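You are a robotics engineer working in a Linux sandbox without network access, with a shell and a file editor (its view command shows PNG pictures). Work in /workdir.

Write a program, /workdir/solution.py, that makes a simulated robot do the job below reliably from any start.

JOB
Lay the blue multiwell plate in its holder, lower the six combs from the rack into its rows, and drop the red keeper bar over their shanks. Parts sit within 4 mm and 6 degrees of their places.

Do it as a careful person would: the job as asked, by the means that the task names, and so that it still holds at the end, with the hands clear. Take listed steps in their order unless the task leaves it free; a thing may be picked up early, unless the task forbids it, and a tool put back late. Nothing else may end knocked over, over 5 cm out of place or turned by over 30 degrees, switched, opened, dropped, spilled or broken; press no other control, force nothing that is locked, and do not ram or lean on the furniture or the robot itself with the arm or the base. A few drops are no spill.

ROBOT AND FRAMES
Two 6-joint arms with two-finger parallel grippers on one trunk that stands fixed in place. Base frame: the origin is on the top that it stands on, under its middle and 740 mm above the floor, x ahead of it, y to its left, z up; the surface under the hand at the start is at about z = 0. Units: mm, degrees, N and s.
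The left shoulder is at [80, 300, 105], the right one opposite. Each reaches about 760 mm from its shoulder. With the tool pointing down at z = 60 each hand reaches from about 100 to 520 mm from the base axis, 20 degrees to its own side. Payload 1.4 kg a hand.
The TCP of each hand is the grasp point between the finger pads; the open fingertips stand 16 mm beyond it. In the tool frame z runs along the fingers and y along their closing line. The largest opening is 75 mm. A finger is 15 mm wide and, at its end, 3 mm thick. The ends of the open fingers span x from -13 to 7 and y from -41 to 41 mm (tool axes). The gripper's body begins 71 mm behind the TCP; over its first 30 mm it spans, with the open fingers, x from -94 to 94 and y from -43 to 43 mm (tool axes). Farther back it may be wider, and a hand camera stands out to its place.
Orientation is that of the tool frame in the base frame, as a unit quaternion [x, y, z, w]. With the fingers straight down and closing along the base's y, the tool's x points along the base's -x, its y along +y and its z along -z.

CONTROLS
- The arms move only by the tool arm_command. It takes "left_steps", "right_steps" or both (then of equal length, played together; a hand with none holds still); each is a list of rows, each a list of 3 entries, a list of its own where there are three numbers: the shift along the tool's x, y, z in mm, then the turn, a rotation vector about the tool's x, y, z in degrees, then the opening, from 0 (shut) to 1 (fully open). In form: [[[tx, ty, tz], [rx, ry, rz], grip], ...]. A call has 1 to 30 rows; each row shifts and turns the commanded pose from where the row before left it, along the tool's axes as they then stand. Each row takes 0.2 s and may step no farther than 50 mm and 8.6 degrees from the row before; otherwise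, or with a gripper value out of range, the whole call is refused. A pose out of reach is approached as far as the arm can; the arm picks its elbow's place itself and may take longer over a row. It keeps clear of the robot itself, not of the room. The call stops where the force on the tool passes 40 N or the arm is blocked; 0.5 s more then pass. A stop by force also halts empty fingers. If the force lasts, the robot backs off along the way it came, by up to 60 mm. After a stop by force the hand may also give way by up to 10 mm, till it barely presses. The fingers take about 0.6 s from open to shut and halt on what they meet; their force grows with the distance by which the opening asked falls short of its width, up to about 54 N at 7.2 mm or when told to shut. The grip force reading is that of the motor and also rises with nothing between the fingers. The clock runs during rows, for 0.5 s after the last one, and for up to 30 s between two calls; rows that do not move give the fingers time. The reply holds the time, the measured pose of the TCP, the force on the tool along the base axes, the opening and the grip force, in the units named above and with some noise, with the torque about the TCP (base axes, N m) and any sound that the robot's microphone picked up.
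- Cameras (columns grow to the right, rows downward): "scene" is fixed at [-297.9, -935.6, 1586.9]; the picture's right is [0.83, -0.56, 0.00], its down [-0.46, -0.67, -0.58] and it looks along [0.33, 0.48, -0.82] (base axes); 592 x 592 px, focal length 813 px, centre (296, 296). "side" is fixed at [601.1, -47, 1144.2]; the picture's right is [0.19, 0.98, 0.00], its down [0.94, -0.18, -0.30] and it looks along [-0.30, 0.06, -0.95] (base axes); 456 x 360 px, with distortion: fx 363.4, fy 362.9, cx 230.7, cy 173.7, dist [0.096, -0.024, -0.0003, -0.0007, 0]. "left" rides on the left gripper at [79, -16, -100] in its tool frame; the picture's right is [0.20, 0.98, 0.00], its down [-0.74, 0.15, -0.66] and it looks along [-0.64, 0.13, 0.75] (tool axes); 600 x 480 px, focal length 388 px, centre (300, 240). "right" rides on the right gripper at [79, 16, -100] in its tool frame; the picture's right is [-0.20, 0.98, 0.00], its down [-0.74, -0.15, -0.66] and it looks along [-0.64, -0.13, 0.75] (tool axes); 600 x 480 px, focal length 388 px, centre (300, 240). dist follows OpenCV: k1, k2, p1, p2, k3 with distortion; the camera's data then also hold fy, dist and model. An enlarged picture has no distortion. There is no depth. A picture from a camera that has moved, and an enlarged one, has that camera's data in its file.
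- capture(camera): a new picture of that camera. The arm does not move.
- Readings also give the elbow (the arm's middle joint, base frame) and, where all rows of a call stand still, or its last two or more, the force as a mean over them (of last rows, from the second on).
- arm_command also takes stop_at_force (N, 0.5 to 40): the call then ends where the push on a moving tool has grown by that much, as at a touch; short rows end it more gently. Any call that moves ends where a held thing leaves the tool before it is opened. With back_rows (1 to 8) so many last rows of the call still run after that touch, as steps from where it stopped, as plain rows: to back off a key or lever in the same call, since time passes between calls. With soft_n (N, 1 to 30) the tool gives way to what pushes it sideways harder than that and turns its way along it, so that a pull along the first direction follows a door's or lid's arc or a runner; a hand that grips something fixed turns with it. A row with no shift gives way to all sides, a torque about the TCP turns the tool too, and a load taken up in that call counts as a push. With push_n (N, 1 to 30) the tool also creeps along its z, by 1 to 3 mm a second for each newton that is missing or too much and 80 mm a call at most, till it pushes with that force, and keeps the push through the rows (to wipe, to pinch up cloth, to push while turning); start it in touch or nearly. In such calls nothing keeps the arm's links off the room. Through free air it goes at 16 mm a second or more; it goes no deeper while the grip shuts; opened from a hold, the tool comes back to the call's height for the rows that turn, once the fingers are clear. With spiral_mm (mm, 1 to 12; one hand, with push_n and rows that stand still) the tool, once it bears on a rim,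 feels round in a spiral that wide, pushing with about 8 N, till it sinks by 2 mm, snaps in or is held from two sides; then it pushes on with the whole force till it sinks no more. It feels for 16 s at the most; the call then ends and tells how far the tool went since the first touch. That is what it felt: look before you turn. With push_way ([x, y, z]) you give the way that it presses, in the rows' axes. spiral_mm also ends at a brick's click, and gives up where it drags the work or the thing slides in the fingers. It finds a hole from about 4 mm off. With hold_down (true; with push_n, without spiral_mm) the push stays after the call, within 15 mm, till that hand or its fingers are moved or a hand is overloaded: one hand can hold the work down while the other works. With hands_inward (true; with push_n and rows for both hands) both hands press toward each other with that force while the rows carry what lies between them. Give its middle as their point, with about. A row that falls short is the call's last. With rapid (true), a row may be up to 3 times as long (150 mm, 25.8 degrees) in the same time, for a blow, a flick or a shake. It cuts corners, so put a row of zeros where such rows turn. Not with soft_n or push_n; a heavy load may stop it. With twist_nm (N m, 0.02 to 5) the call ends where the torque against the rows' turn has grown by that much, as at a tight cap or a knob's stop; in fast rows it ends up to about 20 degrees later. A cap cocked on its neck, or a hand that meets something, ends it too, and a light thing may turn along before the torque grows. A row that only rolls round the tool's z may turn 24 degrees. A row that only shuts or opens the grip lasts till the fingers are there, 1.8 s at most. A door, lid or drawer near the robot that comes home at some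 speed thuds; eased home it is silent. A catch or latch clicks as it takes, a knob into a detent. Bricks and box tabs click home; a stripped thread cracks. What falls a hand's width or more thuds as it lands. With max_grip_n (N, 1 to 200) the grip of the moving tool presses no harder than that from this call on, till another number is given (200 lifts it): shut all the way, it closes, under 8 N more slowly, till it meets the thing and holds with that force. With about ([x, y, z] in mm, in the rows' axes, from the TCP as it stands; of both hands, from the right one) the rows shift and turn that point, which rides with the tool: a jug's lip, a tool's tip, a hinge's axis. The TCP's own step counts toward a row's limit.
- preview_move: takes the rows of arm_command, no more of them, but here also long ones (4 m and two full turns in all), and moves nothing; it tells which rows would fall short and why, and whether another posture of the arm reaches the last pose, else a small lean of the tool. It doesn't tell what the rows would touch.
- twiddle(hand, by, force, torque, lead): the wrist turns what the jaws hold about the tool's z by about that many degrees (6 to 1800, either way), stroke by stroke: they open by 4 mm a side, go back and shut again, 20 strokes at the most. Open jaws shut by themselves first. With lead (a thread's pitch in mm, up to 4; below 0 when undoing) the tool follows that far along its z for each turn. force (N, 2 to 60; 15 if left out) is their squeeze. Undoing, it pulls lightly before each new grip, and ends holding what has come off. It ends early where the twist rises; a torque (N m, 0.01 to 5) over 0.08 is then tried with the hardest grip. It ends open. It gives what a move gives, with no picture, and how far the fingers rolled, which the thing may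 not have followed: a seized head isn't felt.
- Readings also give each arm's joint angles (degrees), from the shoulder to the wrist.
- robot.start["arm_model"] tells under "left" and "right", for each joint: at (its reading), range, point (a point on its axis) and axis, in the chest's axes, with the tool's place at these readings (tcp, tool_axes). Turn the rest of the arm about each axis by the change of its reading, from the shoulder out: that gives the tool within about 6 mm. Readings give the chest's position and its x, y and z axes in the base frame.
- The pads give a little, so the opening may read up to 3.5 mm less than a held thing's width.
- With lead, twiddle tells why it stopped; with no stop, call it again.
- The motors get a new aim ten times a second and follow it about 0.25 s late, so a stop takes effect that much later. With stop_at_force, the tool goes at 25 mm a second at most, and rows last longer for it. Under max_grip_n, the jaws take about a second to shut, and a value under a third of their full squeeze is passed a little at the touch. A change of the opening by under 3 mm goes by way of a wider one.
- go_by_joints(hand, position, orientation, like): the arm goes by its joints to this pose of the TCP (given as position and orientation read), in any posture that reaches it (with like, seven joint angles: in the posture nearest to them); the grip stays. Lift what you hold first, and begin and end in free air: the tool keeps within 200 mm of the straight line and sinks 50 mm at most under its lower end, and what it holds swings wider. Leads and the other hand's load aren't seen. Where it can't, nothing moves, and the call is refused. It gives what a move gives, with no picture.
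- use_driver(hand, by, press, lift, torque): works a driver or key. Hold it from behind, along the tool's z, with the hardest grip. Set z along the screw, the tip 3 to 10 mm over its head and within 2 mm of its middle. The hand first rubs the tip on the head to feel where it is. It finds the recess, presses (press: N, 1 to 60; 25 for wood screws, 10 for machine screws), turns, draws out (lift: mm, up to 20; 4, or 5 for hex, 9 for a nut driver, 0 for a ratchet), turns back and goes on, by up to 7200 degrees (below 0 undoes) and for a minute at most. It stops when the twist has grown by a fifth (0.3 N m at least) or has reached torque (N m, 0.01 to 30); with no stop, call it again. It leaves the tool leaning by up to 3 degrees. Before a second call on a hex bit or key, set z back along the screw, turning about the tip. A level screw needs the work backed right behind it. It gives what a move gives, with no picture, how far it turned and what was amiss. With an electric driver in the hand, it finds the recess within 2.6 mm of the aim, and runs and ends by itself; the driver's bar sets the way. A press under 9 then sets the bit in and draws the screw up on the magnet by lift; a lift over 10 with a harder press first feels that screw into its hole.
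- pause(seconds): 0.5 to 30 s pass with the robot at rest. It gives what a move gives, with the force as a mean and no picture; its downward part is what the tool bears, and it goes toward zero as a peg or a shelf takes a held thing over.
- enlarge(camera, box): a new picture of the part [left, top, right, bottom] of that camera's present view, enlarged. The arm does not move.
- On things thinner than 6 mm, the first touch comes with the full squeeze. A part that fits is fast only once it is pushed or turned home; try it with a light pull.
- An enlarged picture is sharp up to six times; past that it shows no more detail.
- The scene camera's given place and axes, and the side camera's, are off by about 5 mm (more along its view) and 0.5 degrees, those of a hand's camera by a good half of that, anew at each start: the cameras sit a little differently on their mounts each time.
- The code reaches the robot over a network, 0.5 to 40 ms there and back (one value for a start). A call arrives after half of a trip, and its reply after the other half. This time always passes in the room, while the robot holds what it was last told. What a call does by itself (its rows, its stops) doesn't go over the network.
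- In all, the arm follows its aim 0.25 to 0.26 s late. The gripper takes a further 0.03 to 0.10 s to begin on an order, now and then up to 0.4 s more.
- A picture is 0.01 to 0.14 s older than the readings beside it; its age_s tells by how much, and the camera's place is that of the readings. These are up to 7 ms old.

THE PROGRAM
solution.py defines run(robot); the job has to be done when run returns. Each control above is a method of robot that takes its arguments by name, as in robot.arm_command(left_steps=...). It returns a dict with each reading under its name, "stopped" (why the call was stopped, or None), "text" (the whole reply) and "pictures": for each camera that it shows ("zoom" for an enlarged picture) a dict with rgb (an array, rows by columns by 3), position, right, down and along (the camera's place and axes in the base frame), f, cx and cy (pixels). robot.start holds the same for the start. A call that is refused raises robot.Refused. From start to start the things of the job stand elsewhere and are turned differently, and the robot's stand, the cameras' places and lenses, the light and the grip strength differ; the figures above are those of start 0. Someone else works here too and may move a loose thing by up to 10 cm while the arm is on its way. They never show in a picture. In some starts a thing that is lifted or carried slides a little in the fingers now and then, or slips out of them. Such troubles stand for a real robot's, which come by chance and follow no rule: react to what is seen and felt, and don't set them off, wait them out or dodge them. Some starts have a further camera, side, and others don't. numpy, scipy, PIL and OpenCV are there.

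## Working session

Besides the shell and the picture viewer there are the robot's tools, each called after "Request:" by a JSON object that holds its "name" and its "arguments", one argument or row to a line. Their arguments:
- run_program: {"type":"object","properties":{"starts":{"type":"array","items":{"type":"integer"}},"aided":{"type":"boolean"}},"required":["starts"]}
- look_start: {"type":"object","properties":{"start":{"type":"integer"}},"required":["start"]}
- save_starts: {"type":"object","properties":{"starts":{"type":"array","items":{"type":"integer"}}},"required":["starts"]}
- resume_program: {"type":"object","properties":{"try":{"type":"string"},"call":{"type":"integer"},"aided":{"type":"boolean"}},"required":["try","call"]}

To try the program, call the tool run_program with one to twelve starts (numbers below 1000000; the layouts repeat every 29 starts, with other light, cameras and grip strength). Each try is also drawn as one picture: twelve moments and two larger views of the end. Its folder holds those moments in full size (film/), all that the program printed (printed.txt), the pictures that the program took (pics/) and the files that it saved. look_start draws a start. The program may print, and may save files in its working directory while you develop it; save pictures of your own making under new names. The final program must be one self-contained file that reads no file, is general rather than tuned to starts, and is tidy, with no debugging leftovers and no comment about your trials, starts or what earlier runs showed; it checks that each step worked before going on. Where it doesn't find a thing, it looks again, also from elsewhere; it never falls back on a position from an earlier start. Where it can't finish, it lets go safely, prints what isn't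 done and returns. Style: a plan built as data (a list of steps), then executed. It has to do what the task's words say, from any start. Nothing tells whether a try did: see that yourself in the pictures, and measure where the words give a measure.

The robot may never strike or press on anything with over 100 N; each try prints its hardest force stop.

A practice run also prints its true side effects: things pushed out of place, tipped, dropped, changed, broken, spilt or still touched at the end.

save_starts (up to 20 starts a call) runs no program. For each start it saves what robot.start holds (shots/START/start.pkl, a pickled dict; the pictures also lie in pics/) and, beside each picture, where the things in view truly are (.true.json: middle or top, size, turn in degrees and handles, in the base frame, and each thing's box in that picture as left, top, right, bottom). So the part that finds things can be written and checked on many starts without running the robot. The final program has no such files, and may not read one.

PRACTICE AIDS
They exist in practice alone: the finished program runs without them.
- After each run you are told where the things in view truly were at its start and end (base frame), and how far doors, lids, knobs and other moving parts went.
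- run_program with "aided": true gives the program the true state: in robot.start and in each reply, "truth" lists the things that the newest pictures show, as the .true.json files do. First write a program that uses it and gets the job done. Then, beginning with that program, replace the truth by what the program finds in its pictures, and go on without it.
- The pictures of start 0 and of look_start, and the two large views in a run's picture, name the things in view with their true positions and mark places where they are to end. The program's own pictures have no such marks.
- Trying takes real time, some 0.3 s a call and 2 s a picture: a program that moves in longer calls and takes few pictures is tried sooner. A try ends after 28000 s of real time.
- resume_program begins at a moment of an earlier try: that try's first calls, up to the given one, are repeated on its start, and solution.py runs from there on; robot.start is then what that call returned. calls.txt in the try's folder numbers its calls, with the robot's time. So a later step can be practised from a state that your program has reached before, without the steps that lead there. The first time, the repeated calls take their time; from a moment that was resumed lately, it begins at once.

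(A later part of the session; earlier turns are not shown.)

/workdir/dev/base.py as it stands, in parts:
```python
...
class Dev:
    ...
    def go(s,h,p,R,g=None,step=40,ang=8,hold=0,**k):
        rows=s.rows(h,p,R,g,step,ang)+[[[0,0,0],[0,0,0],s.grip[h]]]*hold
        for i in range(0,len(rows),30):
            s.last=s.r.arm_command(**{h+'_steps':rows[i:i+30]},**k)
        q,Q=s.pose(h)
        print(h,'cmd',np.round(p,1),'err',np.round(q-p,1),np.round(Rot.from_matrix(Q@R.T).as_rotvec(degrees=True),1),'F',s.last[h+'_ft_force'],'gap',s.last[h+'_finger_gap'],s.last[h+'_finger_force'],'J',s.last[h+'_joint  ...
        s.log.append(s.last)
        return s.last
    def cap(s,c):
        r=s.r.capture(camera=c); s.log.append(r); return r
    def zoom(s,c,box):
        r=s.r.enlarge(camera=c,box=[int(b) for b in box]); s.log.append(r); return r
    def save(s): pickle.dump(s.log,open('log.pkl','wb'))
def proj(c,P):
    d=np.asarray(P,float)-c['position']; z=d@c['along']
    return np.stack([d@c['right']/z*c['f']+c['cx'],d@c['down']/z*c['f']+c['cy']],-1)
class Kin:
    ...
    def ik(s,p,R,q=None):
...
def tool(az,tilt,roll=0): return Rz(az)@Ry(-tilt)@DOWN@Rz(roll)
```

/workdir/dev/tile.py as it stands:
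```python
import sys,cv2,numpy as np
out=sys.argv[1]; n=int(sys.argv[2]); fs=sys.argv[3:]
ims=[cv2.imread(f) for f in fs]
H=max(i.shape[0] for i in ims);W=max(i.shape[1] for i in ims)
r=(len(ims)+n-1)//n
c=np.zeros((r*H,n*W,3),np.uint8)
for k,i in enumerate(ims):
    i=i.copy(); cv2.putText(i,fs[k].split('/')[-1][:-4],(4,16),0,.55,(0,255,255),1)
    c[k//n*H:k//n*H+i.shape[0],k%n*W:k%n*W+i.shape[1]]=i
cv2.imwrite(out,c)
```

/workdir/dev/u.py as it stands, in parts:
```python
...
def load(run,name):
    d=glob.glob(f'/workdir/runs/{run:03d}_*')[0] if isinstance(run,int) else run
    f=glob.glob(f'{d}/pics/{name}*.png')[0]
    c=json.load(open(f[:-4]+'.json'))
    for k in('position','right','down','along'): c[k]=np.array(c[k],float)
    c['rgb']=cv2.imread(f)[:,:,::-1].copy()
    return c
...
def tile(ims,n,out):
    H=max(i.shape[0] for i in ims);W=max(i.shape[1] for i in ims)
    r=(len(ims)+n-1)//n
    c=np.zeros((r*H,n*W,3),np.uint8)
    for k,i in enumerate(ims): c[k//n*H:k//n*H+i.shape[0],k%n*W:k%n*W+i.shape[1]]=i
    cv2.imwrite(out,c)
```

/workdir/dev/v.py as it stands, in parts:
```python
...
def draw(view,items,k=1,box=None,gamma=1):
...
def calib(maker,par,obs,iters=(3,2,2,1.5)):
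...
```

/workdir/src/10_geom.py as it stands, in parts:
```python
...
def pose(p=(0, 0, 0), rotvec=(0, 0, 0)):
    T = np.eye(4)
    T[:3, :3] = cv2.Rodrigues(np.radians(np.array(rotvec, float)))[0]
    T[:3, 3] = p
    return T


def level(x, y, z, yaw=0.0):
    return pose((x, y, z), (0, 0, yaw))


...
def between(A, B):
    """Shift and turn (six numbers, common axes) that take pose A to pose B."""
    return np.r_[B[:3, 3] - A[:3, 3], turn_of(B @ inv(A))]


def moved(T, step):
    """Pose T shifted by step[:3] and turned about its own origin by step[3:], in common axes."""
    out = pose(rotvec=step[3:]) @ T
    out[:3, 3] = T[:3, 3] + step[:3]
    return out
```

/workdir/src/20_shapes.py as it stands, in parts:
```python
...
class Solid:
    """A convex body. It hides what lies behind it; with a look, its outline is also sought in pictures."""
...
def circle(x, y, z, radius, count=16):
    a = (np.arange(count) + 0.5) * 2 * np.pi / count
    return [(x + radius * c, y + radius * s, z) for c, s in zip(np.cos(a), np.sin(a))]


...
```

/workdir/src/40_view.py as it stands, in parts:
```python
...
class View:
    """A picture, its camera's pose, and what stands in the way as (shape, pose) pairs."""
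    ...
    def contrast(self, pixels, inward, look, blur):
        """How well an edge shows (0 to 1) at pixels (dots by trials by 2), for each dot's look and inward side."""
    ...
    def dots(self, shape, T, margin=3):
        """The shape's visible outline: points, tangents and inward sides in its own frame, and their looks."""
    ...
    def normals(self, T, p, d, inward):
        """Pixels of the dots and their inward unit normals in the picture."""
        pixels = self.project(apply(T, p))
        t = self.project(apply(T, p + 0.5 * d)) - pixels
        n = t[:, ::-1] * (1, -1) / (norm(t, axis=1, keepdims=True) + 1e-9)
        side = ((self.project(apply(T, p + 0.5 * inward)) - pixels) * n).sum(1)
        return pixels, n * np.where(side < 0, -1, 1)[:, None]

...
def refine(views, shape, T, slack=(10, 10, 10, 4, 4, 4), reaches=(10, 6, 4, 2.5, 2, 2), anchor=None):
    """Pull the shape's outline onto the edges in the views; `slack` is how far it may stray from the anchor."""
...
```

View /workdir/v/a.png

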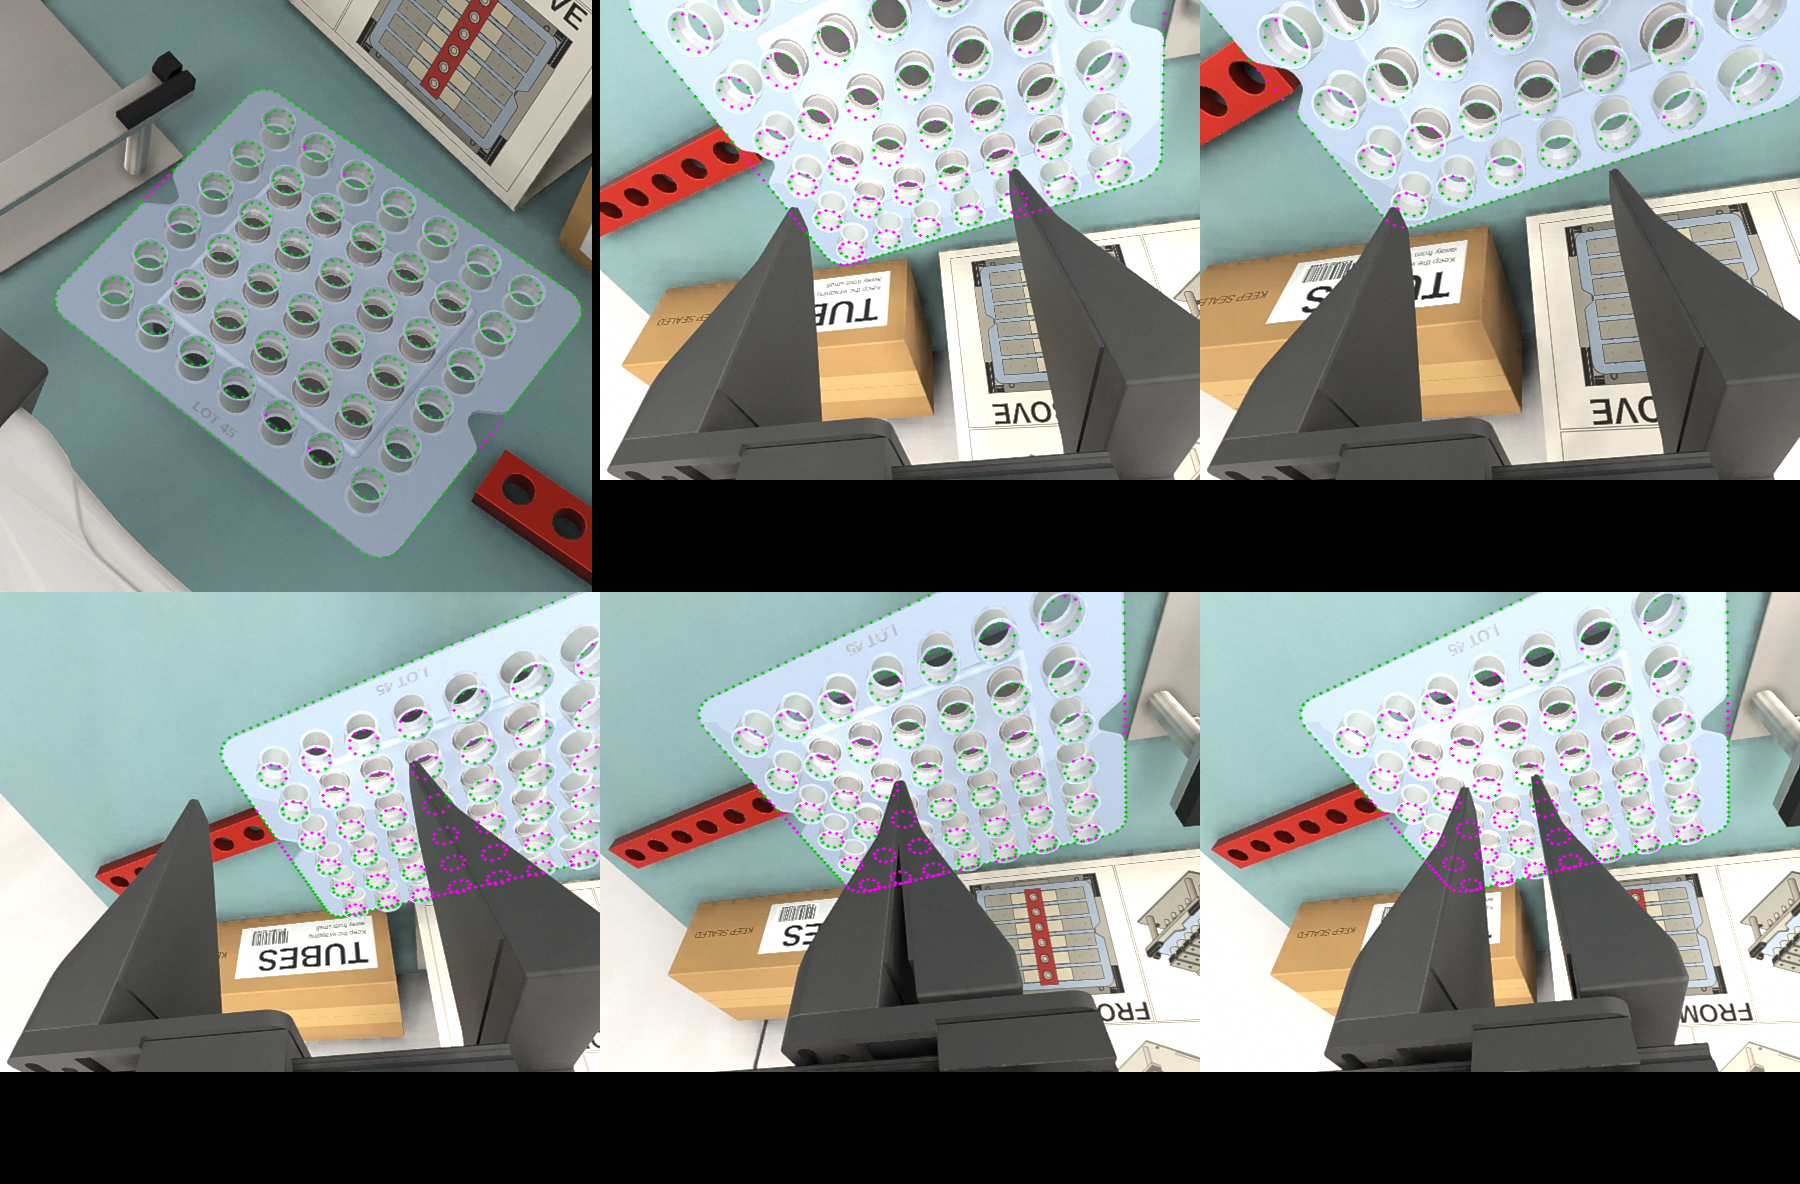

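```bash
cd /workdir; cat >> dev/v.py <<'E'
def search(v,shape,T,span=60,yaws=np.arange(-6,7,2),dzs=(-10,-5,0,5,10)):
    best=(-1,None)
    g=np.stack(np.meshgrid(*[np.arange(-span,span+1,3)]*2),-1).reshape(-1,2)
    for yaw in yaws:
      for dz in dzs:
        U=moved(T,np.array([0,0,dz,0,0,yaw]))
        p,d,i,l=v.dots(shape,U); px,n=v.normals(U,p,d,i)
        s=v.contrast(px[:,None]+g[None],n,l,2.0).sum(0)
        k=s.argmax()
        if s[k]>best[0]:
            W=v.T@pose(rotvec=np.degrees([-g[k,1]/v.f,g[k,0]/v.f,0]))@inv(v.T)
            best=(s[k],W@U)
    return best[1]
E
cat > dev/c2.py <<'E'
from v import *
def comb(hy=12,a=104.6,b=102,c=90,bx=44.5,by=10,bt=110,r=7.5,rt=4.3,ch=138.5,top=146):
    return [Solid(box(-99,99,-hy,hy,c,b),DARK,capped=True),Solid(box(-99,99,-hy,hy,b,a),ANY),Solid(box(-bx,bx,-by,by,a,bt),CREAM),
      Solid(circle(0,0,bt,r)+circle(0,0,ch,r)+circle(0,0,top,rt),ANY,spacing=3)]
sh=comb()
Ts=[level(x,y,81,-9)@pose(rotvec=(-t,0,0))@pose((0,0,-73)) for x,y,t in((365,203,2),(371,244,2),(377,283,0),(384,327,2),(390,369,2),(396,411,2))]
ims=[];obs=[]
for run,n,ks in((4,'043',[0]),(4,'004',[1,2,3,4]),(4,'007',[0,1,2,3]),(4,'008',[1,2]),(4,'030',[0]),(4,'032',[0])):
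    v=View(load(run,n)); items=[]
    for k in ks:
        v.blocks=[]
        T=search(v,sh,Ts[k],span=40,yaws=(-2,0,2),dzs=(-5,0,5)) if not items else W@Ts[k]
        f=refine([v],sh,T); f=refine([v],sh,f.T); W=f.T@inv(Ts[k])
        print(n,k,between(Ts[k],f.T),round(f.share,2),f.count,f.spread)
        obs.append([v,f.T]); items.append((sh,f.T))
    ims.append(draw(v,items))
par=calib(comb,dict(hy=12,a=104.6,b=102,c=90,bx=44.5,by=10,r=7.5,rt=4.3,ch=138.5,top=146),obs)
tile(ims,3,'v/a.png')
E
time python3 dev/c2.py
```

```text
043 0 [15.26 -1.29 -4.13  1.7  -0.8  -0.24] 0.85 212 [1.72 2.4  2.25 0.58 0.49 0.45]
004 1 [-4.23  3.52 -9.26  1.8   1.79  2.18] 0.59 138 [3.21 1.75 2.48 0.97 0.75 0.17]
004 2 [-6.9  -0.95 -9.15 -1.52  2.61  2.07] 0.65 160 [2.54 1.7  1.98 0.89 0.63 0.15]
004 3 [-9.8   1.78 -9.51 -0.6   2.14  1.9 ] 0.76 183 [1.64 1.36 1.08 0.72 0.56 0.2 ]
004 4 [-14.55  -0.35  -7.2   -1.42   3.22   2.19] 0.8 200 [2.01 1.68 1.44 0.8  0.66 0.33]
007 0 [-7.62  1.19 -2.99  0.63  2.37  2.18] 0.72 123 [2.39 1.29 2.09 0.76 0.62 0.24]
007 1 [-1.94  4.13 -9.38  1.52  1.68  1.87] 0.58 78 [3.13 1.94 2.65 0.99 0.76 0.29]
007 2 [-15.85   1.75   1.68   0.26   3.89   2.45] 0.62 113 [2.01 1.58 1.76 0.82 0.65 0.28]
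007 3 [-15.25   1.24  -1.67  -0.16   3.16   2.21] 0.74 137 [2.53 1.92 2.06 1.02 0.82 0.44]
008 1 [-6.33  3.43 -5.49  1.2   2.07  2.03] 0.51 68 [1.4  0.79 1.19 0.41 0.4  0.13]
008 2 [-18.1   -0.     3.59  -0.46   4.61   2.58] 0.63 116 [0.93 0.75 0.82 0.42 0.27 0.12]
030 0 [-16.71  11.56  17.9    5.19   1.6    0.4 ] 0.63 111 [1.63 3.68 0.59 0.75 0.34 2.37]
032 0 [-23.49  12.73  15.6    6.03   2.3    1.16] 0.41 99 [2.72 4.38 1.32 1.23 0.82 2.74]
{'hy': 11.92, 'a': 104.84, 'b': 101.95, 'c': 90.08, 'bx': 44.68, 'by': 10.28, 'r': 7.58, 'rt': 4.45, 'ch': 138.12, 'top': 145.32} [np.float64(0.85), np.float64(0.58), np.float64(0.66), np.float64(0.75), np.float64(0.79), np.float64(0.7), np.float64(0.58), np.float64(0.63), np.float64(0.74), np.float64(0.52), np.float64(0.63), np.float64(0.63), np.float64(0.42)]
{'hy': 11.88, 'a': 104.91, 'b': 101.93, 'c': 90.12, 'bx': 44.76, 'by': 10.36, 'r': 7.61, 'rt': 4.66, 'ch': 137.89, 'top': 144.75} [np.float64(0.88), np.float64(0.6), np.float64(0.67), np.float64(0.76), np.float64(0.81), np.float64(0.73), np.float64(0.59), np.float64(0.7), np.float64(0.74), np.float64(0.57), np.float64(0.71), np.float64(0.61), np.float64(0.45)]
{'hy': 11.85, 'a': 105.01, 'b': 101.92, 'c': 90.16, 'bx': 44.84, 'by': 10.44, 'r': 7.65, 'rt': 4.95, 'ch': 137.56, 'top': 144.11} [np.float64(0.89), np.float64(0.61), np.float64(0.68), np.float64(0.76), np.float64(0.83), np.float64(0.76), np.float64(0.62), np.float64(0.71), np.float64(0.74), np.float64(0.57), np.float64(0.71), np.float64(0.63), np.float64(0.45)]
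{'hy': 11.83, 'a': 105.06, 'b': 101.91, 'c': 90.16, 'bx': 44.92, 'by': 10.49, 'r': 7.67, 'rt': 5.11, 'ch': 137.32, 'top': 143.74} [np.float64(0.89), np.float64(0.63), np.float64(0.68), np.float64(0.79), np.float64(0.84), np.float64(0.77), np.float64(0.63), np.float64(0.71), np.float64(0.76), np.float64(0.55), np.float64(0.73), np.float64(0.63), np.float64(0.45)]
sd {'hy': 0.07, 'a': 0.27, 'b': 0.23, 'c': 0.27, 'bx': 0.26, 'by': 0.11, 'r': 0.07, 'rt': 0.48, 'ch': 0.61, 'top': 0.71}
real	0m2.914s
user	0m2.647s
sys	0m0.396s
```

View /workdir/v/a.png

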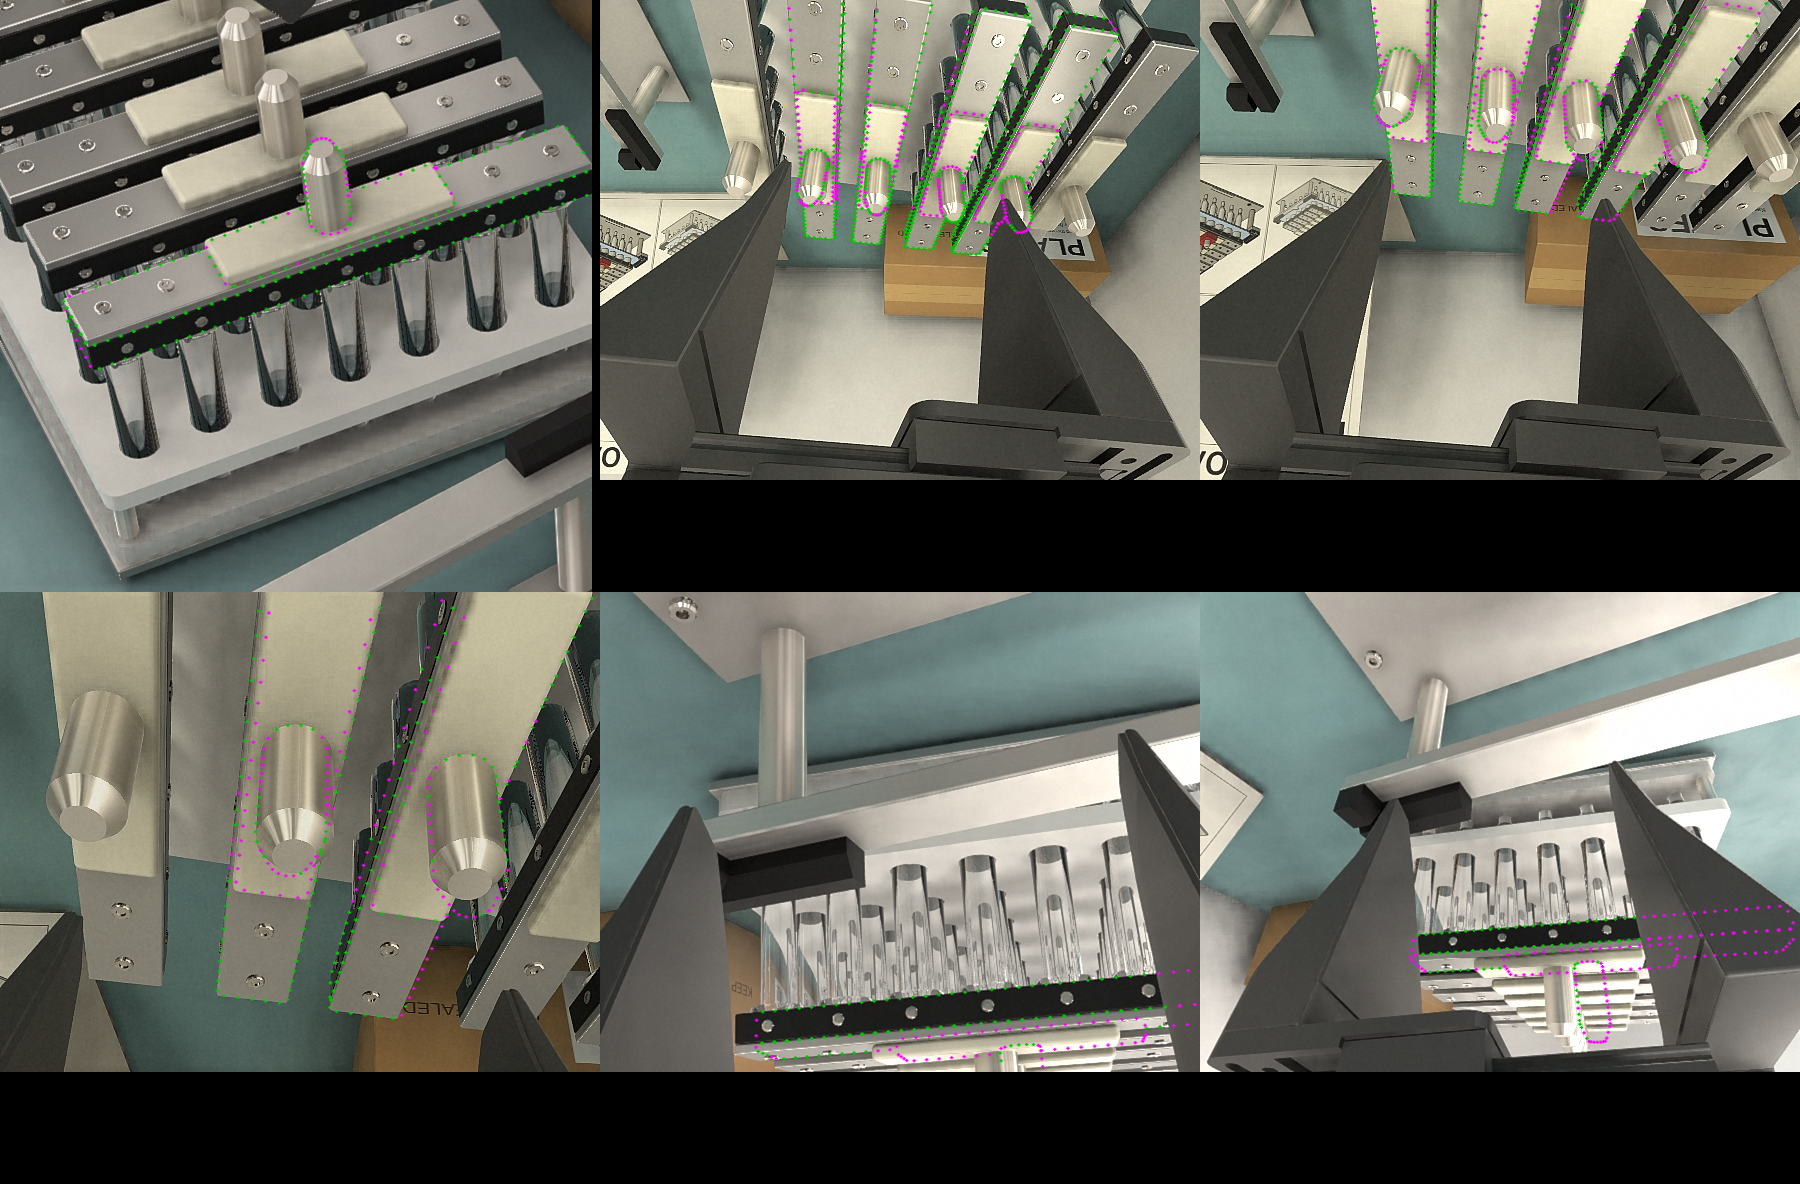

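```bash
cd /workdir; cat > dev/k2.py <<'E'
from u import *
st=pickle.load(open('shots/1/start.pkl','rb'))
K={h:Kin(st,h) for h in('left','right')}
for h,p,az,t in(('right',(200,-155,225),47,38),('right',(170,-185,225),47,38),('right',(150,-200,225),47,38),('right',(170,-130,225),35,38),('right',(250,-200,225),68,38),('right',(200,-155,130),47,55),('right',(170,-90,170),23,50),('left',(200,105,225),-47,38),('left',(170,135,225),-47,38),('left',(320,-25,240),-90,30),('left',(320,-25,240),-90,35),('left',(395,-25,240),-90,35),('left',(395,-25,240),-90,40),('left',(395,-25,240),-75,40),('left',(395,-25,240),-70,35)):
    print(h,p,az,t,K[h].ik(np.array(p),tool(az,t)))
E
python3 dev/k2.py
cat dev/base.py > solution.py; cat >> solution.py <<'E'
def run(robot):
    d=Dev(robot)
    p,R=d.cmd['left']
    d.go('left',[p[0],p[1],150],tool(0,3),step=10)
    d.go('left',[p[0],p[1],215],tool(0,17),step=10)
    d.go('right',[390,-290,200],tool(0,20))
    d.go('right',[200,-155,225],tool(47,38)); d.cap('right')
    d.go('left',[200,105,225],tool(-47,38)); d.cap('left')
    d.go('left',[360,208,190],tool(-7,35),g=.55); d.cap('left')
    d.go('left',[360,208,139],tool(-7,35),step=8,hold=2); d.cap('left')
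    d.go('left',[360,208,139],tool(-7,35),g=0,hold=5); d.cap('left')
    d.go('left',[360,208,215],tool(-7,35),step=8,hold=2); d.cap('left')
    d.go('left',[360,208,250],tool(-7,35),step=20)
    d.go('left',[320,-25,240],tool(-88,35),step=20,ang=5); d.cap('left'); d.cap('right')
    d.zoom('right',[150,90,450,330])
    d.go('right',[200,-155,150],tool(47,55)); d.cap('right')
    d.zoom('right',[150,90,450,330])
    d.go('right',[170,-90,190],tool(23,45)); d.cap('right')
    d.zoom('right',[150,90,450,330])
    d.go('right',[220,-70,230],tool(23,62)); d.cap('right')
    d.zoom('right',[150,90,450,330])
    d.go('right',[200,-155,230],tool(47,60))
    d.go('right',[320,-220,230],tool(90,62)); d.cap('right')
    d.zoom('right',[150,90,450,330])
    c=d.cap('scene')['pictures']['scene']
    for P,w in(([320,-25,180],70),):
        u,v=proj(c,P)
        r=d.zoom('scene',[u-w,v-w,u+w,v+w])
    d.save()
E
```

```text
right (200, -155, 225) 47 38 (array([ 45.55, -35.42, 110.47,  66.96,  89.1 ,  -1.14]), np.float64(21.043198010449046))
right (170, -185, 225) 47 38 (array([ 45.8 , -43.32, 112.2 ,  73.12,  89.26,  -0.95]), np.float64(14.875794186608758))
right (150, -200, 225) 47 38 (array([ 49.13, -47.63, 112.49,  77.16,  91.31,   1.68]), np.float64(10.835488856774205))
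right (170, -130, 225) 35 38 (array([ 67.48, -32.54, 108.61,  70.55, 109.3 ,  26.64]), np.float64(17.450683493099845))
right (250, -200, 225) 68 38 (array([ 12.74, -24.73, 103.7 ,  77.03,  59.6 , -48.65]), np.float64(10.96820286871916))
right (200, -155, 130) 47 55 (array([ 44.86, -61.37, 148.49,  37.9 ,  88.24,  -1.23]), np.float64(26.50895189784802))
right (170, -90, 170) 23 50 (array([ 83.79, -30.4 , 124.64,  55.58, 131.95,  48.98]), np.float64(32.418968997546834))
left (200, 105, 225) -47 38 (array([ 57.21, -27.62, 107.33,  62.73,  96.27,   8.09]), np.float64(25.27455514429967))
left (170, 135, 225) -47 38 (array([ 61.13, -35.53, 110.32,  68.06,  98.65,  11.22]), np.float64(19.93949768762259))
left (320, -25, 240) -90 30 (array([ 47.13,  26.82,  44.99,  85.25,  70.12, -38.79]), np.float64(2.7505495576691317))
left (320, -25, 240) -90 35 (array([ 45.63,  20.99,  55.37,  77.04,  66.36, -38.7 ]), np.float64(10.956814531743191))
left (395, -25, 240) -90 35 (array([ 38.42,  53.12,  -0.87, 103.8 ,  63.3 , -45.77]), -99)
left (395, -25, 240) -90 40 (array([ 36.94,  37.57,  30.43,  85.24,  59.09, -45.53]), np.float64(2.763949881093538))
left (395, -25, 240) -75 40 (array([ 38.83,  27.18,  48.95,  69.75,  67.71, -29.25]), np.float64(18.24778736131441))
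left (395, -25, 240) -70 35 (array([ 40.56,  33.32,  37.01,  78.29,  73.63, -24.81]), np.float64(9.708920486814932))
```

Request:
{"name": "run_program", "arguments": {
  "starts": [1]
}}

```text
start 1: the program ran to its end; ended at 29 s after 35 calls; force stops 0; side effects: load comb is still touched; picture: runs/005_start1/film.png
truly, at the start (base frame, mm): blue multiwell plate middle [405.0, -284.0, 44.0], turned -77.0 degrees; slim pipette comb middle [365.0, 203.0, 81.0], turned -9.0 degrees; slim pipette comb middle [371.0, 244.0, 81.0], turned -9.0 degrees; slim pipette comb middle [377.0, 283.0, 81.0], turned -9.0 degrees; slim pipette comb middle [384.0, 327.0, 81.0], turned -9.0 degrees; slim pipette comb middle [390.0, 369.0, 81.0], turned -9.0 degrees; slim pipette comb middle [396.0, 411.0, 81.0], turned -9.0 degrees; keeper bar middle [449.0, -497.0, 7.0], turned -165.0 degrees; rest block middle [405.0, -284.0, 17.0], turned -77.0 degrees; six-row rack middle [380.0, 305.0, 23.0], turned -9.0 degrees; tube case middle [638.0, -447.0, 43.0], turned -89.0 degrees; leaflet middle [630.0, -83.0, 142.0], turned -89.0 degrees; plate case middle [638.0, 403.0, 43.0], turned -91.0 degrees
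truly, at the end (base frame, mm): blue multiwell plate middle [405.0, -284.0, 44.0], turned -77.0 degrees; slim pipette comb middle [319.0, -36.0, 169.0], turned -89.0 degrees; slim pipette comb middle [371.0, 244.0, 81.0], turned -9.0 degrees; slim pipette comb middle [377.0, 283.0, 81.0], turned -9.0 degrees; slim pipette comb middle [384.0, 327.0, 81.0], turned -9.0 degrees; slim pipette comb middle [390.0, 369.0, 81.0], turned -9.0 degrees; slim pipette comb middle [396.0, 411.0, 81.0], turned -9.0 degrees; keeper bar middle [449.0, -497.0, 7.0], turned -165.0 degrees; rest block middle [405.0, -284.0, 17.0], turned -77.0 degrees; leaflet middle [630.0, -83.0, 142.0], turned -89.0 degrees; six-row rack middle [380.0, 305.0, 23.0], turned -9.0 degrees
left cmd [383.2 222.6 150. ] err [ 0.2  1.2 -1.4] [-0.1  0.6  0.1] F [4.5, -0.9, 1.6] gap 75.0 0.1 J [11.9, 21.3, 0.0, 73.5, 82.9, 90.4, 11.9] None []
left cmd [383.2 222.6 215. ] err [ 0.7  0.  -2.6] [ 0.1  0.7 -0.3] F [0.9, 0.3, -1.5] gap 75.0 0.0 J [13.6, 11.7, 0.0, 70.6, 81.8, 93.7, 12.8] None []
right cmd [ 390 -290  200] err [-0.5  0.1 -1.3] [-0.1  0.3  0.3] F [2.6, -0.4, 1.1] gap 75.0 0.0 J [1.9, 6.2, 0.0, 81.0, 73.1, 90.6, 1.4] None []
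right cmd [ 200 -155  225] err [ 3.5  1.2 -0.6] [-0.1  0.1  0.1] F [1.1, -0.1, 1.9] gap 75.0 0.1 J [44.7, -34.6, 0.0, 110.2, 66.6, 88.5, -1.9] None []
left cmd [200 105 225] err [2.  0.8 4. ] [-0.1  0.4 -0.3] F [-0.1, 0.2, -0.1] gap 75.0 0.0 J [56.1, -27.0, 0.0, 105.9, 63.6, 95.1, 7.1] None []
left cmd [360 208 190] err [-3.7 -4.3 -1.1] [ 0.3  0.2 -0.5] F [-1.8, 1.0, -2.3] gap 40.9 0.0 J [20.6, -11.9, 0.0, 104.6, 53.4, 97.5, 10.6] None []
left cmd [360 208 139] err [-0.9 -1.1  0.2] [ 0.2  0.1 -0.1] F [0.5, -1.5, 0.9] gap 40.9 0.1 J [19.8, -12.8, 0.0, 116.7, 41.9, 97.3, 10.3] None []
left cmd [360 208 139] err [-0.9 -1.2  0.2] [ 0.1  0.1 -0.2] F [0.0, -0.6, -0.2] gap 15.2 52.2 J [19.8, -12.8, 0.0, 116.7, 41.9, 97.3, 10.3] None []
left cmd [360 208 215] err [-5.9  0.9 -9.3] [ 0.8  2.4 -0.1] F [-0.1, 0.6, -3.0] gap 15.2 52.1 J [19.6, -10.0, 0.0, 98.3, 59.8, 97.1, 10.2] None []
left cmd [360 208 250] err [-4.7  1.1 -9.6] [ 0.8  2.3 -0.1] F [-2.3, 0.3, -5.1] gap 15.2 51.8 J [19.5, -7.3, 0.0, 87.8, 67.5, 97.0, 10.1] None []
left cmd [320 -25 240] err [-1.7  6.3 -9.5] [2.1 1.1 0.9] F [-4.7, 2.7, -7.0] gap 15.2 51.6 J [45.7, 20.3, 0.0, 58.0, 76.5, 68.3, -36.3] None []
right cmd [ 200 -155  150] err [1.3 1.7 6.5] [-1.   0.7  0.1] F [0.4, -0.9, 1.8] gap 75.0 0.0 J [44.9, -57.0, 0.0, 141.0, 42.2, 88.2, -1.4] None []
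right cmd [170 -90 190] err [ 2.  -0.3  3.8] [-1.   1.   0.3] F [1.3, -1.1, -1.8] gap 75.0 0.1 J [78.8, -26.1, 0.0, 114.3, 63.8, 124.9, 46.3] None []
right cmd [220 -70 230] err [-2.6  1.7  4.4] [-1.3  1.2  0.3] F [-0.9, 1.8, 1.7] gap 75.0 0.0 J [76.6, -28.7, 0.0, 116.5, 45.9, 134.5, 33.0] None []
right cmd [ 200 -155  230] err [0.9 3.3 9.9] [-0.9  0.5 -0.3] F [-1.5, 1.1, -2.1] gap 75.0 0.0 J [46.2, -53.0, 0.0, 123.8, 50.2, 89.6, -0.5] None []
right cmd [ 320 -220  230] err [-28.   17.1   5.1] [-1.8  1.  -9.1] F [-2.0, 1.6, -2.9] gap 75.0 0.0 J [-6.4, -11.5, 0.0, 100.0, 87.6, 29.9, -84.5] None []
```

```bash
cd /workdir; R=$(ls -d runs/*|tail -1); python3 dev/tile.py v/a.png 3 $(ls $R/pics/*.png | grep -v /000 | head -9);  python3 dev/tile.py v/b.png 3 $(ls $R/pics/*.png | grep -v /000 | grep -v scene| tail -n +10)
```

```text
(no output)
```

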